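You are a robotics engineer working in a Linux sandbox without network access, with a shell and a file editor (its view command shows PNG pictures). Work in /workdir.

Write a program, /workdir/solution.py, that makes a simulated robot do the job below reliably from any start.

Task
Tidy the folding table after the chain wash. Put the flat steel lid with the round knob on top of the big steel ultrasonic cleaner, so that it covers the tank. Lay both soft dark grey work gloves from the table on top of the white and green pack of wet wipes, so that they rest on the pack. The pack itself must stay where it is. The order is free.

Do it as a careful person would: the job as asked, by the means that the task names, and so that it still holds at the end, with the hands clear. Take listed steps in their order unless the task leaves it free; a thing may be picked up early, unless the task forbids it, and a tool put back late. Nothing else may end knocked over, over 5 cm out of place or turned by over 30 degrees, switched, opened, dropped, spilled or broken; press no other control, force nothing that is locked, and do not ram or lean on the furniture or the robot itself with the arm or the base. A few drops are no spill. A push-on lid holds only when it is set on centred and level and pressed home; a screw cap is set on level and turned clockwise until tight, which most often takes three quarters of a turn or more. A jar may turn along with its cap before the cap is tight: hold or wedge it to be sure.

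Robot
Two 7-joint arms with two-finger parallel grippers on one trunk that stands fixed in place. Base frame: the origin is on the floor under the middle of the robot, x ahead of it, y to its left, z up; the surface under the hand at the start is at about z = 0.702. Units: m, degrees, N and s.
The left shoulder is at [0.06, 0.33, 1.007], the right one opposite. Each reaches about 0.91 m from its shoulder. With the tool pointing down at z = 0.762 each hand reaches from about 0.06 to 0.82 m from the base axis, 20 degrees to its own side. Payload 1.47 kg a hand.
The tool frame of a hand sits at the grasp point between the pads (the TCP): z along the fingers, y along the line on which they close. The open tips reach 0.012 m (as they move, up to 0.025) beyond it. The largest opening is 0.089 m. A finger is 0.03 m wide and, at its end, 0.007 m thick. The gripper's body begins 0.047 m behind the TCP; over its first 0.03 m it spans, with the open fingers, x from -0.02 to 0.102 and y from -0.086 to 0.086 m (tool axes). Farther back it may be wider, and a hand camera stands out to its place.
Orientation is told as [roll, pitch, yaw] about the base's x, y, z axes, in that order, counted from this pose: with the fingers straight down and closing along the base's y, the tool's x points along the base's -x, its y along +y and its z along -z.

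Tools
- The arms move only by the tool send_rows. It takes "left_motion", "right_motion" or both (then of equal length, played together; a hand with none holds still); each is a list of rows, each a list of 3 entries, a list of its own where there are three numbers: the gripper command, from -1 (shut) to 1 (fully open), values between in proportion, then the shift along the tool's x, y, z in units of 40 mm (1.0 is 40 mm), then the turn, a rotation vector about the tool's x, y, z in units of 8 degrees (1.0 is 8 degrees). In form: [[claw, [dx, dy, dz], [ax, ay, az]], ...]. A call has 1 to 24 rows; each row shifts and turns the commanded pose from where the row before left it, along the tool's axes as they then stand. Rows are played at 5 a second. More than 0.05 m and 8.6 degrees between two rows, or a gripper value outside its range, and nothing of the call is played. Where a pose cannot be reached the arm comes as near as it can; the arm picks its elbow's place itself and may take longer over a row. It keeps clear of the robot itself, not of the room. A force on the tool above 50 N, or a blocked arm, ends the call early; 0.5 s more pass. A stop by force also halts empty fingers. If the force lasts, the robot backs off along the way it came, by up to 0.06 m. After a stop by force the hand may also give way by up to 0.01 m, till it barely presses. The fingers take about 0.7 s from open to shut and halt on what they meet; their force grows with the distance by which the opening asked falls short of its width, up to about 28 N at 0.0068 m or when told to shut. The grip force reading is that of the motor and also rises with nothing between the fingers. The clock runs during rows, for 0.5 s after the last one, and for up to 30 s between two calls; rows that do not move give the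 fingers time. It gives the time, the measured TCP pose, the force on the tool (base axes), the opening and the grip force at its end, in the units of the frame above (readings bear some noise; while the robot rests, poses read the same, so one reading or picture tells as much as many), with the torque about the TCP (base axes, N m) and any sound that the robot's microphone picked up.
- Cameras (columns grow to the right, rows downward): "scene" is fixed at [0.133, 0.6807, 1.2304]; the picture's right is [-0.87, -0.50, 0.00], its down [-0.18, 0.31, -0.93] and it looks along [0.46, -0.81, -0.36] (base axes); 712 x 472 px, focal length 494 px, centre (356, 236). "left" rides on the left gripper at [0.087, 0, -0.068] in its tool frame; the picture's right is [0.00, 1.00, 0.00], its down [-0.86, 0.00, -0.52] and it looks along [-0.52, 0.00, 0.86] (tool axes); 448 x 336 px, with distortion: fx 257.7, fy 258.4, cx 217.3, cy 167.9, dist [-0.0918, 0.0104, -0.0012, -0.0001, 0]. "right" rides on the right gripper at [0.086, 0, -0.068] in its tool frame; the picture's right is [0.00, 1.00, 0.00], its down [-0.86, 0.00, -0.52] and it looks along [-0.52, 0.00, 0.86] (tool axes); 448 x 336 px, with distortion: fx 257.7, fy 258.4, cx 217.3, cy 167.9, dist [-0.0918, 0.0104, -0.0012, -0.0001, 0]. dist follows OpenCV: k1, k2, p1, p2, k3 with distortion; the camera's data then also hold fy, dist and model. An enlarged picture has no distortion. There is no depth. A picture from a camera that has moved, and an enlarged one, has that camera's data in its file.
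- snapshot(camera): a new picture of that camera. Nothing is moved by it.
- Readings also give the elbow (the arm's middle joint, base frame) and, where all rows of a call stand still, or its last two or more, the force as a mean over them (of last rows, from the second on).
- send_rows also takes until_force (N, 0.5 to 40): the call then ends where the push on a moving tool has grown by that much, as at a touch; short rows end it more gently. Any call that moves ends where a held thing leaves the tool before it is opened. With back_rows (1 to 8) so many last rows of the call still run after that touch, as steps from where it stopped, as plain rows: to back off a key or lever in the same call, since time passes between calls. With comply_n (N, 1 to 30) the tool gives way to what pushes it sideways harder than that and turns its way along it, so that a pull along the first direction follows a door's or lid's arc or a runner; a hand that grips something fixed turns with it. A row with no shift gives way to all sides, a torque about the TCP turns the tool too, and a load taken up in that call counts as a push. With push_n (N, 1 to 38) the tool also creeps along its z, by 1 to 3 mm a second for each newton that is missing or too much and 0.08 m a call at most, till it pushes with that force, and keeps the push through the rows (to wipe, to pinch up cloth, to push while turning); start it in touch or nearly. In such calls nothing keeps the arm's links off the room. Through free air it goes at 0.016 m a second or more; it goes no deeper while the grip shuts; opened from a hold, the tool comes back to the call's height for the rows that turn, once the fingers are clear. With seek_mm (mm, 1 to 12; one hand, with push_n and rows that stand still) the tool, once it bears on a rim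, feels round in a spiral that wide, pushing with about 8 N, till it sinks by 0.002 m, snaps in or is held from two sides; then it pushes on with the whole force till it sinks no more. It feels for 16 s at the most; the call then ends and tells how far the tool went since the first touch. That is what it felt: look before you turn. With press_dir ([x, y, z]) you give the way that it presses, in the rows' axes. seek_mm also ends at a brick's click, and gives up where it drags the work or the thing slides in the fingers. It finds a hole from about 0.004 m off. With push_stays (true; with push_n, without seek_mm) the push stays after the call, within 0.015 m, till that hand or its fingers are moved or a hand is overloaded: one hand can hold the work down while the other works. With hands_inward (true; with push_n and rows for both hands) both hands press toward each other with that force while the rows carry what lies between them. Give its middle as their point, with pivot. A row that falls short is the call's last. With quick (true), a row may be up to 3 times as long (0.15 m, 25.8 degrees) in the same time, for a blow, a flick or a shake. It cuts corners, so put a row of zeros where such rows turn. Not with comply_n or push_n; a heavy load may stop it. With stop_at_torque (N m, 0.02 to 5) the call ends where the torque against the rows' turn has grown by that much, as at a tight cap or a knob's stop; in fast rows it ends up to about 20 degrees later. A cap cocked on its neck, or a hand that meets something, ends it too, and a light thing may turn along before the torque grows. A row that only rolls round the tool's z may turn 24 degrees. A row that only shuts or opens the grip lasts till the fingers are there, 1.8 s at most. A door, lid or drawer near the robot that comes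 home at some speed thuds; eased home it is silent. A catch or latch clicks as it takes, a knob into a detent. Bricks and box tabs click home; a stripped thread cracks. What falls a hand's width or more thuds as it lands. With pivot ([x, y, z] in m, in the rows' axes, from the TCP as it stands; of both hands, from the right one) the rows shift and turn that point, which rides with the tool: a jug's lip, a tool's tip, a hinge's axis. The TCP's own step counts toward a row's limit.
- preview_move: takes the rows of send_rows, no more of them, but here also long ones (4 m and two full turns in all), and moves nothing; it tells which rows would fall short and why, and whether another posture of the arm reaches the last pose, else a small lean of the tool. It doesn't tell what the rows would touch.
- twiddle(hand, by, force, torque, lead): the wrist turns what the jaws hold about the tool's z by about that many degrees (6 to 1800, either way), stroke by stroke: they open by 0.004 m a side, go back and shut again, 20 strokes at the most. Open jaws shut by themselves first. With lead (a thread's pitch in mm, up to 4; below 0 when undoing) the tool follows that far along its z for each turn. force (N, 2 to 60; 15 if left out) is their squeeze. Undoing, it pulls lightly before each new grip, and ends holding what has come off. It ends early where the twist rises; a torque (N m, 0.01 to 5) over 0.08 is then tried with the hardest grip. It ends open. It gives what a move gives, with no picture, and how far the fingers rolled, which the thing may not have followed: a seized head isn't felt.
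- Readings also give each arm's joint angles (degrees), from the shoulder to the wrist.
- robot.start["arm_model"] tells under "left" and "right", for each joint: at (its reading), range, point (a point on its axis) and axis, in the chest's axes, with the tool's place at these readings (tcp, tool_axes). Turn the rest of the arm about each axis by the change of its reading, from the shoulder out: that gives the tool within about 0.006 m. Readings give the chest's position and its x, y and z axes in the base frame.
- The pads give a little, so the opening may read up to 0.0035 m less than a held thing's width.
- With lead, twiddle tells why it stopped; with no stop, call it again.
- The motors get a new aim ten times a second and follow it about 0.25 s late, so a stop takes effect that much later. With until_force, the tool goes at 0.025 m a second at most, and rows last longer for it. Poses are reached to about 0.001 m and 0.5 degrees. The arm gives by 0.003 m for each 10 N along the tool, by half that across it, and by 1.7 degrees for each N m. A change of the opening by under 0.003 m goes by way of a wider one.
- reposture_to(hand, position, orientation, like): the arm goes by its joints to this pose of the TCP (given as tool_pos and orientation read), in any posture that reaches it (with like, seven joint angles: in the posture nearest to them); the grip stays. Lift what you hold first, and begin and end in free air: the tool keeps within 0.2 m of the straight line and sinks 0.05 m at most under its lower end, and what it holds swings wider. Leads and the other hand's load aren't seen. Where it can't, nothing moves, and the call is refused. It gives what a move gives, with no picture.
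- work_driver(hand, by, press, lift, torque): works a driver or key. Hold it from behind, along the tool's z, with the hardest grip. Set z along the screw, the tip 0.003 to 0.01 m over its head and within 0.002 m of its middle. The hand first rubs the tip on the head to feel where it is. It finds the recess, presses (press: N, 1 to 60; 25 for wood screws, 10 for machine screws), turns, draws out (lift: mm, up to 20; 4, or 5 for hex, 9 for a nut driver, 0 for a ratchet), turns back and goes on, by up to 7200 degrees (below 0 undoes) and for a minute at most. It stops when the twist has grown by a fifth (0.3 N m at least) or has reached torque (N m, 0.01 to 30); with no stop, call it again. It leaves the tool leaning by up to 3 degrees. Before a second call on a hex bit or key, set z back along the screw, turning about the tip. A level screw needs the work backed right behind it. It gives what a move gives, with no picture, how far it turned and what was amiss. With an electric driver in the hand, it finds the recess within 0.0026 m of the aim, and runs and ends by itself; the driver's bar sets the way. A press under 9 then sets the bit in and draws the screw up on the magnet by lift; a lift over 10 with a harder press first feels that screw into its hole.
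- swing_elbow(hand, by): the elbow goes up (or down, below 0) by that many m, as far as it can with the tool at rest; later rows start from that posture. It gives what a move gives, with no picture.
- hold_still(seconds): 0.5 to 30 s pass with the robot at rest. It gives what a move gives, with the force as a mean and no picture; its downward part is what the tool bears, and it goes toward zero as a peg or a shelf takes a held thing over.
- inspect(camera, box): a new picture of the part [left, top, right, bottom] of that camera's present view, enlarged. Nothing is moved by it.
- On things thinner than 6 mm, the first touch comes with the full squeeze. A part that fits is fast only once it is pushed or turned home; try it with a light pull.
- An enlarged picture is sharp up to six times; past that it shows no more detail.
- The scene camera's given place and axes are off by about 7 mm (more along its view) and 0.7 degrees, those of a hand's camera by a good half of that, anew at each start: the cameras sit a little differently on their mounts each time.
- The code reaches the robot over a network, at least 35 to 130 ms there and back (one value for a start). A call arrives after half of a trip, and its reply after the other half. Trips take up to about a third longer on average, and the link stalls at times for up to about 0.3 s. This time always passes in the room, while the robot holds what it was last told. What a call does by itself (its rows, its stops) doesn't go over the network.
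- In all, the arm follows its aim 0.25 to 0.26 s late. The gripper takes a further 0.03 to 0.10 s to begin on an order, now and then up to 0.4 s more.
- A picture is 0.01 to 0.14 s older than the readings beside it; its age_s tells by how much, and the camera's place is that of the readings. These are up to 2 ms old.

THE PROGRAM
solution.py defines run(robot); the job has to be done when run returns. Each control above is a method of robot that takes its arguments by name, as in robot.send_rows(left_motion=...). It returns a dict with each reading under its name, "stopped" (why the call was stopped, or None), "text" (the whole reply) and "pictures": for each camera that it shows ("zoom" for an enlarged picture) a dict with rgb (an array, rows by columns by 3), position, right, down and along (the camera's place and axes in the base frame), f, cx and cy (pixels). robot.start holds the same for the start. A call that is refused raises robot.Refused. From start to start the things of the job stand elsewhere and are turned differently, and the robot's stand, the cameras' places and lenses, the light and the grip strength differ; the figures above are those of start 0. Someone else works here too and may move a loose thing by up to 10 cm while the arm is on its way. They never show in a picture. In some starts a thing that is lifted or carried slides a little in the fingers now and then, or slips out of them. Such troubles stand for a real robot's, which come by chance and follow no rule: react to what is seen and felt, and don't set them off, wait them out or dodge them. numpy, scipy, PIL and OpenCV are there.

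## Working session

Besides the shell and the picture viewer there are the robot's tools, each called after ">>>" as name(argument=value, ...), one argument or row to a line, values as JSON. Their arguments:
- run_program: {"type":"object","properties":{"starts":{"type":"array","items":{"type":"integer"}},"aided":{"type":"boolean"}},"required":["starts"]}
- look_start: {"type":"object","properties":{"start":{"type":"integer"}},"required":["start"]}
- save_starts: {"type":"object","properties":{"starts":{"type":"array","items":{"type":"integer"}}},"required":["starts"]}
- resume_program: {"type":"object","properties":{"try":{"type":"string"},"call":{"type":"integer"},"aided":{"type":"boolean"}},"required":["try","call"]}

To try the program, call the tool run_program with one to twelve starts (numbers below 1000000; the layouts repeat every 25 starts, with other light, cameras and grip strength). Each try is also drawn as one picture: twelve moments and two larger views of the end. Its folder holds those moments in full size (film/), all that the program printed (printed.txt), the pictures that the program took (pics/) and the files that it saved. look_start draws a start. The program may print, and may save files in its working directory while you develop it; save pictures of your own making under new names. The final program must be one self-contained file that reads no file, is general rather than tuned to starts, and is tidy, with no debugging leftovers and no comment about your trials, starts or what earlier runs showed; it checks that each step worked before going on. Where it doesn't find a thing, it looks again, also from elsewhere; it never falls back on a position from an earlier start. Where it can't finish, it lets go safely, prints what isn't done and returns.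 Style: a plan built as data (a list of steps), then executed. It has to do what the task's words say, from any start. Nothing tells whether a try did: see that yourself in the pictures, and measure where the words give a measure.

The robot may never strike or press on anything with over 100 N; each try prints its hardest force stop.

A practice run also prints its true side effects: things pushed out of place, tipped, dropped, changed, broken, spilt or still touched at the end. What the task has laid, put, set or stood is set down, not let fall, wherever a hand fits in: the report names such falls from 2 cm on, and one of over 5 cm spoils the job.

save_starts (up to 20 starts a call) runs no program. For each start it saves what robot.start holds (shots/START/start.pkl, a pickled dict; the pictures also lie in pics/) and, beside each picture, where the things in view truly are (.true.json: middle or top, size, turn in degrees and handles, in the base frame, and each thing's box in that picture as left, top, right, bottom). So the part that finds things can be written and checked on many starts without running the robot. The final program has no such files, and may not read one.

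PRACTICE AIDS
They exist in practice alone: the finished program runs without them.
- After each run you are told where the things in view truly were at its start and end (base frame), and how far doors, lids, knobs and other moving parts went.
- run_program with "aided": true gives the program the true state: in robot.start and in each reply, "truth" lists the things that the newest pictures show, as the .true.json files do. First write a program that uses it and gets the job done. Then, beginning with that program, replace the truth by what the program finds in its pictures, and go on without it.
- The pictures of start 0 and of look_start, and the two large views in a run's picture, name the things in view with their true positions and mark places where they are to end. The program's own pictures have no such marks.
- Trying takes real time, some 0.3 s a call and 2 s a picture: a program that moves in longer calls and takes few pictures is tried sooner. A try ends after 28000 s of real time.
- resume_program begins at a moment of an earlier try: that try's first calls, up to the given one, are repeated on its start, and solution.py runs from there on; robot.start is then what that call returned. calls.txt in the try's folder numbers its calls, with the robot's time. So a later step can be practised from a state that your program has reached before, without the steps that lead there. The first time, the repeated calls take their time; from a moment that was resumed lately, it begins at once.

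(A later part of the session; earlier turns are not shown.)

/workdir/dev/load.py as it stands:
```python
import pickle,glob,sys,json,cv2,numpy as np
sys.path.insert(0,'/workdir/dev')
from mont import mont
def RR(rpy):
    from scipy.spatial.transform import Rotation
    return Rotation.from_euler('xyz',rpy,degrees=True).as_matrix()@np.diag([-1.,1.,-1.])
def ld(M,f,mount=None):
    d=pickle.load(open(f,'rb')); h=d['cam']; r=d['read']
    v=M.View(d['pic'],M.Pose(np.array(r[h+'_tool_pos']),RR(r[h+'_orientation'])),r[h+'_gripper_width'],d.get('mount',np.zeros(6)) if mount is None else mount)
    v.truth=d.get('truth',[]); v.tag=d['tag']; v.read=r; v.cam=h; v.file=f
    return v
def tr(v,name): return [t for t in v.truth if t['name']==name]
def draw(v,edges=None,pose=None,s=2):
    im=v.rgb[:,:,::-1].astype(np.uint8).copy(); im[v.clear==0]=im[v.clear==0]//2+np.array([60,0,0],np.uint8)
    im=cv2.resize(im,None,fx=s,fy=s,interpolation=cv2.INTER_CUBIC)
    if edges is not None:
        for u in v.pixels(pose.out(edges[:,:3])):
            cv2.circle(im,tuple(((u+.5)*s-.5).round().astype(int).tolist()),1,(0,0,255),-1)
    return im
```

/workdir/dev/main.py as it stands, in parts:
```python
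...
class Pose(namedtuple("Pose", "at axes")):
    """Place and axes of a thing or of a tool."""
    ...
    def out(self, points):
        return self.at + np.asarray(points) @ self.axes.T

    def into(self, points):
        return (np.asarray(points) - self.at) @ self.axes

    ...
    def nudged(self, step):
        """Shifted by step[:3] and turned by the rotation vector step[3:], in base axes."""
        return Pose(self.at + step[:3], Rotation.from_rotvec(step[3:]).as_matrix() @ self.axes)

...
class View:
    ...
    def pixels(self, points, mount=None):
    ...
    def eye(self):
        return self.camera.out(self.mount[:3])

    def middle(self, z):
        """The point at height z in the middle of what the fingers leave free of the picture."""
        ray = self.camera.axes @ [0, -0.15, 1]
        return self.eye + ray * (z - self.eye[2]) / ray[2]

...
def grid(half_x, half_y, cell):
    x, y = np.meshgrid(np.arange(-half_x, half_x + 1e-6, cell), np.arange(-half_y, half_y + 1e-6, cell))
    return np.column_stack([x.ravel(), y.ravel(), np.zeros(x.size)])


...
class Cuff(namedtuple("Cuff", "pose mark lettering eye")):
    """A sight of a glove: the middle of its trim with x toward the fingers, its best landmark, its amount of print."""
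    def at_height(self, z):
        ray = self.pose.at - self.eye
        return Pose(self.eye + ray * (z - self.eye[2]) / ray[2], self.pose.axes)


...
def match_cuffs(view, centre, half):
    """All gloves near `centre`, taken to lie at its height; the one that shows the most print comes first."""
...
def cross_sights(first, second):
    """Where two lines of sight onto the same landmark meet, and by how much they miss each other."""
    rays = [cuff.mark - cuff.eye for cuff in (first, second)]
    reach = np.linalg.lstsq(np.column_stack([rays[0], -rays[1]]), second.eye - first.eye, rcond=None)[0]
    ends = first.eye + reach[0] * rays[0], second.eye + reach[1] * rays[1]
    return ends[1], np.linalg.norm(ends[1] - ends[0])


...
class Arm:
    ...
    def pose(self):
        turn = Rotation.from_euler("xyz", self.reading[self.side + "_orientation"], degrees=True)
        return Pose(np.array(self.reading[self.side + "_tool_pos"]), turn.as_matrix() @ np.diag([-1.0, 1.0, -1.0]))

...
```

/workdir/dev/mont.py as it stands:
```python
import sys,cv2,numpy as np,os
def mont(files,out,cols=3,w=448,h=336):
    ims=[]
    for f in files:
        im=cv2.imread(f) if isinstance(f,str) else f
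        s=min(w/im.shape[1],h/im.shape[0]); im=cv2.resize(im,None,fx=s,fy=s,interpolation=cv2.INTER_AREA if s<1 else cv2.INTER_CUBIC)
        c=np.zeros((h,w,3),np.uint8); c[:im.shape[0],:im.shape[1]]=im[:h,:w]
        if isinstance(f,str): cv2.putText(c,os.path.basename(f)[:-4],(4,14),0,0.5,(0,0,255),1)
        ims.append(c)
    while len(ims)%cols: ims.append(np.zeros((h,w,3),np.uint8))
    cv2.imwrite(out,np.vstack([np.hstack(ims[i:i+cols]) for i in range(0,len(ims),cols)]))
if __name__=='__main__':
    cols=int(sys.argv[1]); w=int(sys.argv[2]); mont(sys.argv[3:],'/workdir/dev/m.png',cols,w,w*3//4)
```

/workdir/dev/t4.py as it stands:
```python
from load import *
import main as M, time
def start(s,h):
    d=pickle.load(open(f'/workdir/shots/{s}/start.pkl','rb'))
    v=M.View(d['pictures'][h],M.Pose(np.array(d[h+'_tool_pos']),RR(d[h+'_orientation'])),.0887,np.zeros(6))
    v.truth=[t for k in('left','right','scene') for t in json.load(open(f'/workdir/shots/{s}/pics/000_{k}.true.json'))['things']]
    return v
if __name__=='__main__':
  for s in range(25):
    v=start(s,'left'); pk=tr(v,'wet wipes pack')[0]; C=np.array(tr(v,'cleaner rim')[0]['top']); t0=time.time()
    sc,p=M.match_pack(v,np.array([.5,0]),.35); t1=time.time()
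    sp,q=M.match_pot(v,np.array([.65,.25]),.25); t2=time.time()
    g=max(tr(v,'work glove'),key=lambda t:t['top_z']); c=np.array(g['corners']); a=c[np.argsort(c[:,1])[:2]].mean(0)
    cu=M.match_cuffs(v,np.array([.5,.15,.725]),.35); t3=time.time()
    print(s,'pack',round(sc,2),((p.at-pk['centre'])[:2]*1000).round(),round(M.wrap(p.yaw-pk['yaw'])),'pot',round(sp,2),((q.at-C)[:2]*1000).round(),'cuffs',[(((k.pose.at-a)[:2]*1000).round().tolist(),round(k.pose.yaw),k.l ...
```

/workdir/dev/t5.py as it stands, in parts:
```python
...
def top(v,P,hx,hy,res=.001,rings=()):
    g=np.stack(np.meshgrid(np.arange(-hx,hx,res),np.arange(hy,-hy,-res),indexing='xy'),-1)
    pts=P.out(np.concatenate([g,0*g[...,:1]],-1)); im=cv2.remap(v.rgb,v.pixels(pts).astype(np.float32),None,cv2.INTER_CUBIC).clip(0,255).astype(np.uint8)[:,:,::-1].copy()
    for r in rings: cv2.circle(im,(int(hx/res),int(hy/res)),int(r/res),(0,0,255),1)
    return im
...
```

View /workdir/dev/m.png

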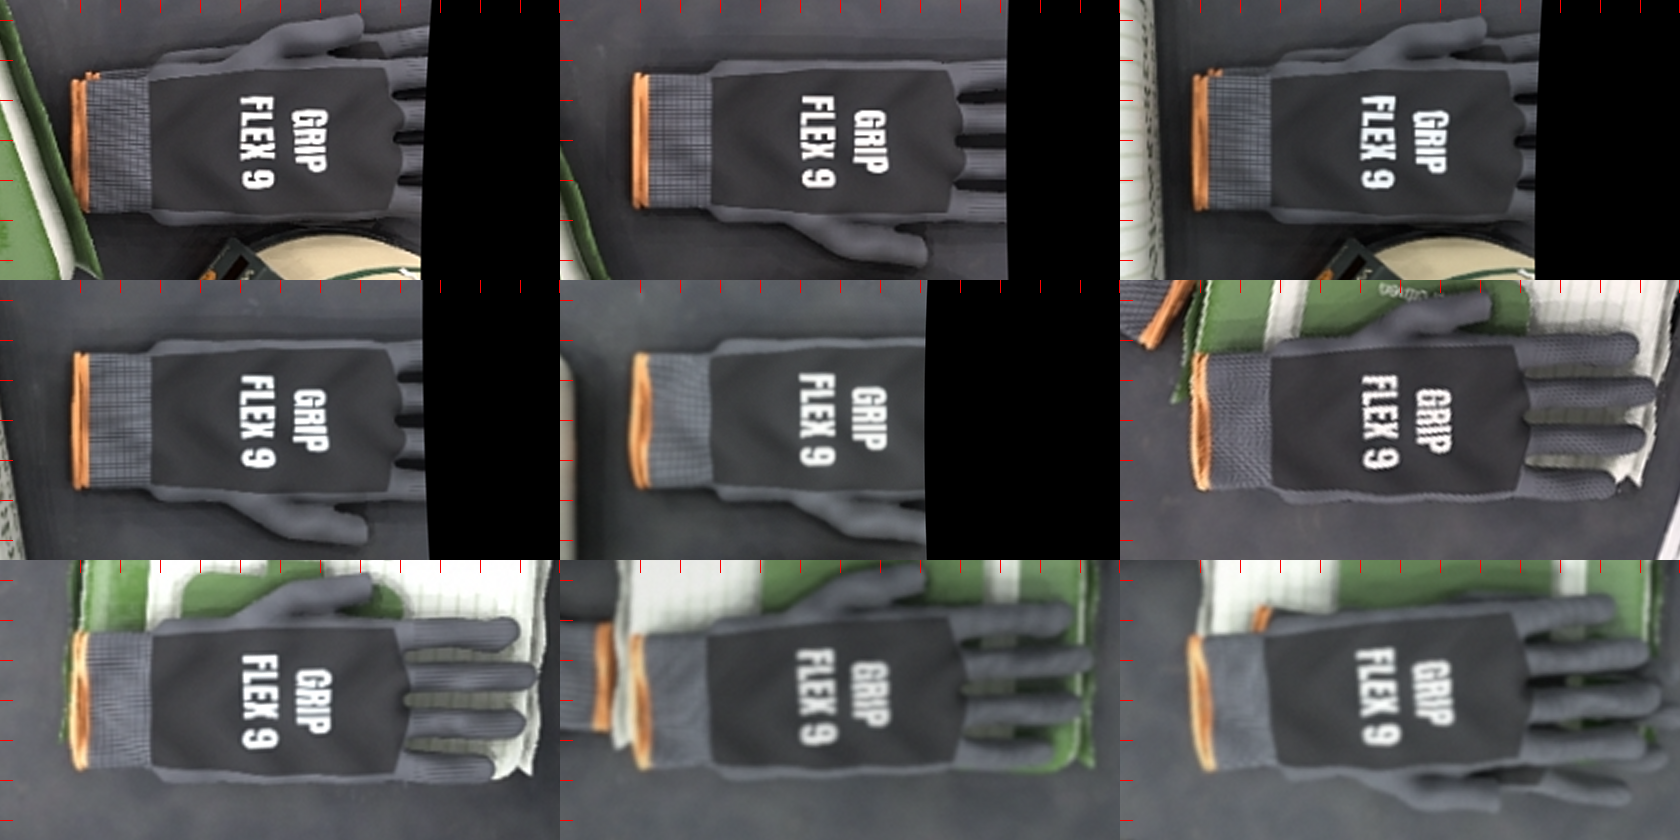

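```bash
cd /workdir && grep -E "grasp_glove|choose_cuff|find_glove cuff" runs/013_start0/log.txt | grep -v pic | cut -c1-250 | head -34
```

```text
STEP find_glove cuff=([542.6, 148.9, 733.4], 81.5, 0.0)
STEP choose_cuff_grip [([546.6, 175.3, 732.2], 81.5, 10.0), np.float64(0.007264372784226753)]
  grasp_glove>travel 4 t 94.6 [546.7, 175.6, 772.1] [0.0, 9.9, -98.4] F [-1.2, 0.2, 0.1] w 0.086  
  grasp_glove 14 t 98.0 [546.9, 176.1, 739.8] [0.1, 9.8, -98.4] F [-0.4, 0.5, 0.1] w 0.086 stopped in row 14 (left hand): the force on the tool changed by as much as was asked; the  
TROUBLE grasp_glove the fingers met something above the cuff
STEP find_glove cuff=([542.1, 149.2, 734.6], 81.1, 0.0)
STEP choose_cuff_grip [([546.2, 175.6, 733.4], 81.1, 10.0), np.float64(0.00830612002712391)]
  grasp_glove>travel 4 t 115.8 [547.1, 174.3, 774.0] [0.1, 9.8, -98.9] F [0.1, -0.4, 1.0] w 0.0862  
  grasp_glove 14 t 119.1 [545.7, 175.9, 739.2] [0.2, 9.7, -98.9] F [-1.2, 0.2, 1.0] w 0.0862 stopped in row 13 (left hand): the force on the tool changed by as much as was asked; the  
TROUBLE grasp_glove the fingers met something above the cuff
STEP find_glove cuff=([541.9, 148.7, 733.4], 81.1, 0.0)
STEP choose_cuff_grip [([546.1, 175.1, 732.2], 81.1, 10.0), np.float64(0.005713259648866343)]
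  grasp_glove>travel 4 t 137.6 [546.0, 176.1, 771.5] [-0.4, 9.9, -99.1] F [0.6, -0.4, 0.4] w 0.0862  
  grasp_glove 14 t 140.9 [545.6, 175.1, 739.2] [0.4, 9.8, -98.5] F [0.3, 0.2, -0.4] w 0.0862 stopped in row 14 (left hand): the force on the tool changed by as much as was asked; the  [('pack', [559, 6, 744], 100.0)]
TROUBLE grasp_glove the fingers met something above the cuff
STEP find_glove cuff=([542.4, 149.2, 733.7], 81.4, 0.0)
STEP choose_cuff_grip [([546.4, 175.6, 732.5], 81.4, 10.0), np.float64(0.007550538077898733)]
  grasp_glove>travel 4 t 157.8 [547.6, 175.9, 771.0] [0.1, 9.8, -98.2] F [0.0, -0.2, 0.2] w 0.0861  
  grasp_glove 13 t 161.2 [546.8, 177.2, 736.6] [0.1, 10.1, -98.0] F [-0.1, 0.3, 1.1] w 0.0861 stopped in row 13 (left hand): the force on the tool changed by as much as was asked; the  
  grasp_glove 11 t 165.3 [510.9, 179.0, 752.8] [0.4, 10.4, -98.6] F [-0.5, 0.5, 10.9] w 0.0031  [('gl', [534, 252, 745], 0.788), ('gl', [537, 268, 709], 0.72)]
  grasp_glove 4 t 166.8 [510.0, 181.5, 827.4] [-0.2, 10.2, -98.6] F [-0.2, 0.2, 0.9] w 0.0027  [('gl', [551, 249, 794], 0.816), ('gl', [536, 268, 710], 0.72)]
STEP grasp_glove
STEP find_glove cuff=([512.6, 165.8, 718.5], 79.6, 0.0)
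STEP choose_cuff_grip [([517.9, 194.3, 715.6], 79.6, 0.0), np.float64(0.010260339291895113)]
  grasp_glove>travel 5 t 197.0 [518.8, 193.2, 756.8] [-0.1, -0.1, -100.2] F [0.5, 0.3, 0.0] w 0.086  
  grasp_glove 14 t 200.4 [517.6, 195.2, 715.4] [-0.1, -0.1, -100.7] F [0.1, 0.2, 0.5] w 0.086  
  grasp_glove 11 t 204.3 [480.7, 201.6, 727.2] [0.0, 0.0, -100.4] F [0.1, -0.4, 3.3] w 0.0129  [('gl', [498, 274, 715], 0.74)]
  grasp_glove 4 t 205.8 [479.8, 202.0, 805.9] [0.0, 0.0, -100.5] F [1.0, 1.2, -0.3] w 0.0129  [('gl', [490, 267, 772], 0.819)]
STEP grasp_glove
```

```bash
cd /workdir && ls runs/013_start0/film; python dev/mont.py 4 450 runs/013_start0/film/*
```

```text
00_0s.png
01_22s.png
02_46s.png
03_68s.png
04_91s.png
05_112s.png
06_141s.png
07_167s.png
08_197s.png
09_236s.png
10_280s.png
11_323s.png
```

View /workdir/dev/m.png

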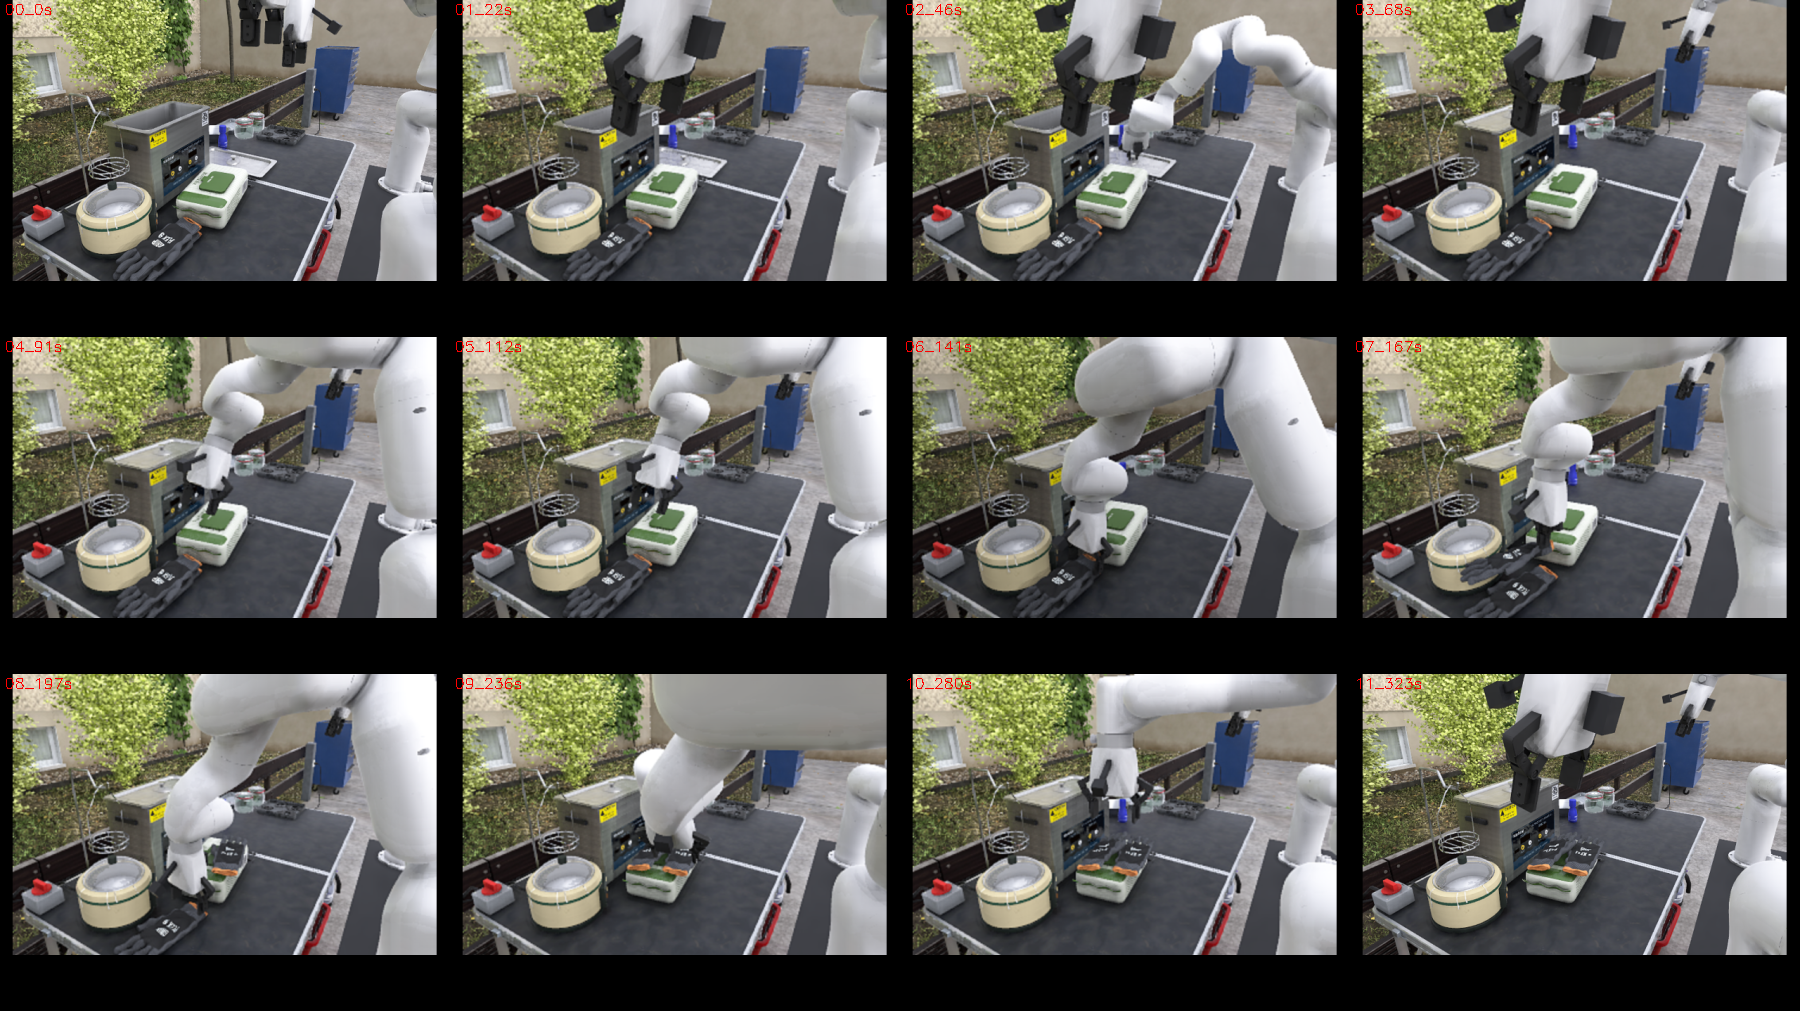

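```bash
cd /workdir/dev && cat > t10.py <<'E'
from load import *
import main as M, time
from scipy.optimize import minimize
from scipy.ndimage import map_coordinates
from scipy.special import erf
WORDS=[(-0.0205,-0.0045,-0.0095,0.023),(-0.0205,-0.0045,-0.0235,-0.0145),(0.0055,0.0215,-0.016,0.016)]
def templ(sp,soft=.002):
    x,y=sp[:,0],sp[:,1]; S=lambda u:.5+.5*np.tanh(u/soft)
    t=sum(S(x-a)*S(b-x)*S(y-c)*S(d-y) for a,b,c,d in WORDS); t=t-t.mean(); return t/np.linalg.norm(t)
SP=M.grid(.033,.033,.001); SP=SP[np.linalg.norm(SP,axis=1)<.033]; T=templ(SP)
def ncc(v,P):
    px=v.pixels(P.out(SP)); g=map_coordinates(v.grey,px.T[::-1],order=1,mode='nearest'); g=g-g.mean(); return g@T/(np.linalg.norm(g)+1e-6)
def fit(vs,P,z=False):
    U=lambda s:P.nudged(np.r_[s[0]*.001,s[1]*.001,s[3]*.001 if z else 0,0,0,s[2]*.02])
    n=4 if z else 3
    r=minimize(lambda s:-sum(ncc(v,U(s)) for v in vs),np.zeros(n),method='Nelder-Mead',options=dict(initial_simplex=np.vstack([np.zeros(n),2*np.eye(n)]),xatol=.05,fatol=1e-4))
    return U(r.x),-r.fun/len(vs)
if __name__=='__main__':
  for s in (0,1,2):
    fs=sorted(glob.glob(f'/workdir/runs/013_start{s}/v*.pkl')); V=[ld(M,f) for f in fs]
    for i,v in enumerate(V):
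        if v.tag=='grasp_glove':
            g=[t for t in tr(V[i-1],'work glove') if t['top_z']<.76]; zt=max(t['top_z'] for t in g)-.002
            cs=[]
            for w in V[i-2:i]:
                c=M.match_cuffs(w,w.middle(zt),.15)[0]; P,sc=fit([w],M.Pose(c.mark,c.pose.axes)); cs.append(M.Cuff(P,P.at,sc,w.eye))
                Pz,scz=fit([w],P,True); cs[-1]=cs[-1]._replace(lettering=(round(sc,2),round(Pz.at[2]*1000)))
            at,miss=M.cross_sights(*cs); Pj,sc=fit(V[i-2:i],cs[1].pose,True)
            print(s,i,'truez',round(zt*1000,1),'tri',(at*1000).round(1),round(miss*1000,1),'joint',(Pj.at*1000).round(1),round(Pj.yaw,1),[c.lettering for c in cs],(V[i].mount*1000).round(1))
E
python t10.py; grep -h "STEP calib" ../runs/013_start*/log.txt | cut -c1-200
```

```text
0 27 truez 735.0 tri [557.7 249.2 735. ] 0.3 joint [557.5 249.2 735.2] 81.3 [(np.float64(0.84), 737), (np.float64(0.81), 739)] [-2.9 -1.6  0.3 -1.3 -2.2  0.9]
0 33 truez 735.0 tri [557.8 249.  736.4] 0.5 joint [557.3 249.1 736.8] 81.2 [(np.float64(0.84), 736), (np.float64(0.82), 737)] [-2.9 -1.6  0.3 -1.3 -2.2  0.9]
0 39 truez 735.0 tri [557.6 249.1 735.4] 0.2 joint [557.6 249.1 735.6] 81.5 [(np.float64(0.84), 738), (np.float64(0.81), 737)] [-2.9 -1.6  0.3 -1.3 -2.2  0.9]
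0 45 truez 735.0 tri [557.5 249.5 734.7] 0.2 joint [557.5 249.5 735.2] 81.5 [(np.float64(0.84), 737), (np.float64(0.81), 736)] [-2.9 -1.6  0.3 -1.3 -2.2  0.9]
0 51 truez 718.0 tri [531.3 264.6 718.1] 0.2 joint [531.  264.6 718.5] 79.9 [(np.float64(0.85), 720), (np.float64(0.83), 719)] [-2.9 -1.6  0.3 -1.3 -2.2  0.9]
1 26 truez 735.0 tri [507.3 200.3 735.7] 0.1 joint [507.3 200.2 736. ] 82.4 [(np.float64(0.86), 738), (np.float64(0.84), 737)] [ 2.1 -0.8  7.  -4.5  4.4 -6.8]
1 31 truez 718.0 tri [461.7 219.1 717.9] 0.2 joint [461.7 219.1 718. ] 75.5 [(np.float64(0.88), 720), (np.float64(0.85), 719)] [ 2.1 -0.8  7.  -4.5  4.4 -6.8]
2 26 truez 735.0 tri [508.  199.2 735.2] 0.8 joint [507.4 199.2 735.9] 82.0 [(np.float64(0.92), 739), (np.float64(0.89), 739)] [ 0.3  0.4 -0.3 -2.5  3.5 -8.1]
2 32 truez 735.0 tri [507.8 199.1 734.1] 0.1 joint [507.7 199.1 734.9] 82.0 [(np.float64(0.91), 739), (np.float64(0.88), 739)] [ 0.3  0.4 -0.3 -2.5  3.5 -8.1]
2 37 truez 718.0 tri [475.9 212.3 719.2] 0.3 joint [476.1 212.3 719.3] 92.6 [(np.float64(0.92), 722), (np.float64(0.9), 720)] [ 0.3  0.4 -0.3 -2.5  3.5 -8.1]
STEP calibrate_right_camera [0.0, 0.0, 0.0, 0.0, 0.0, 0.0] [-0.1, 3.0, 0.8, -2.7, 0.5, -0.4]
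STEP calibrate_left_camera [-2.9, -1.6, 0.3, -1.3, -2.2, 0.9] [-0.1, 3.0, 0.8, -2.7, 0.5, -0.4]
STEP calibrate_right_camera [0.0, 0.0, 0.0, 0.0, 0.0, 0.0] [0.3, -0.9, 6.2, -0.8, 1.8, 0.1]
STEP calibrate_left_camera [2.1, -0.8, 7.0, -4.5, 4.4, -6.8] [0.3, -0.9, 6.2, -0.8, 1.8, 0.1]
STEP calibrate_right_camera [0.0, 0.0, 0.0, 0.0, 0.0, 0.0] [-0.0, 2.1, 1.5, -0.7, 0.8, 0.8]
STEP calibrate_left_camera [0.3, 0.4, -0.3, -2.5, 3.5, -8.1] [-0.0, 2.1, 1.5, -0.7, 0.8, 0.8]
```

```bash
cd /workdir/dev && cat > t11.py <<'E'
from t10 import *
from t5 import top
from scipy.optimize import least_squares
acc=[];data=[]
for s in (0,1,2):
    fs=sorted(glob.glob(f'/workdir/runs/013_start{s}/v*.pkl')); V=[ld(M,f) for f in fs]
    for i,v in enumerate(V):
        if v.tag=='grasp_glove':
            g=[t for t in tr(V[i-1],'work glove') if t['top_z']<.76]; zt=max(t['top_z'] for t in g)-.002
            c=M.match_cuffs(V[i-1],V[i-1].middle(zt),.15)[0]; P,sc=fit(V[i-2:i],M.Pose(c.mark,c.pose.axes),True)
            print(P.into(c.at_height(P.at[2]).at).round(4))
            for w in V[i-2:i]:
                acc.append(top(w,M.Pose(P.out([-.025,0,0]),P.axes),.09,.06,.00025).astype(float))
                px=w.pixels(P.out(SP)); gg=map_coordinates(w.grey,px.T[::-1],order=1); gg-=gg.mean(); data.append(gg/np.linalg.norm(gg))
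m=np.mean(data,0)
import t10
def res(p):
    t10.WORDS[:]=[(p[0],p[1],p[2],p[3]),(p[0],p[1],p[4],p[5]),(p[6],p[7],p[8],p[9])]; return templ(SP,.0015)-m
r=least_squares(res,[-.0205,-.0045,-.0095,.023,-.0235,-.0145,.0055,.0215,-.016,.016],x_scale=1e-3); print(r.x.round(4))
cv2.imwrite('m.png',np.mean(acc,0).astype(np.uint8))
E
python t11.py
```

```text
[-0.1004 -0.0003  0.    ]
[-0.0998  0.      0.    ]
[-0.1003  0.0003  0.    ]
[-0.1004  0.0002  0.    ]
[-0.1006  0.0008  0.    ]
[-0.1003  0.0003  0.    ]
[-0.1009  0.0007  0.    ]
[-0.1003 -0.0008  0.    ]
[-0.1011 -0.0003  0.    ]
[-0.1005  0.0012  0.    ]
[-0.0209 -0.0043 -0.0089  0.0226 -0.0237 -0.0145  0.0054  0.0218 -0.0153
  0.0153]
```

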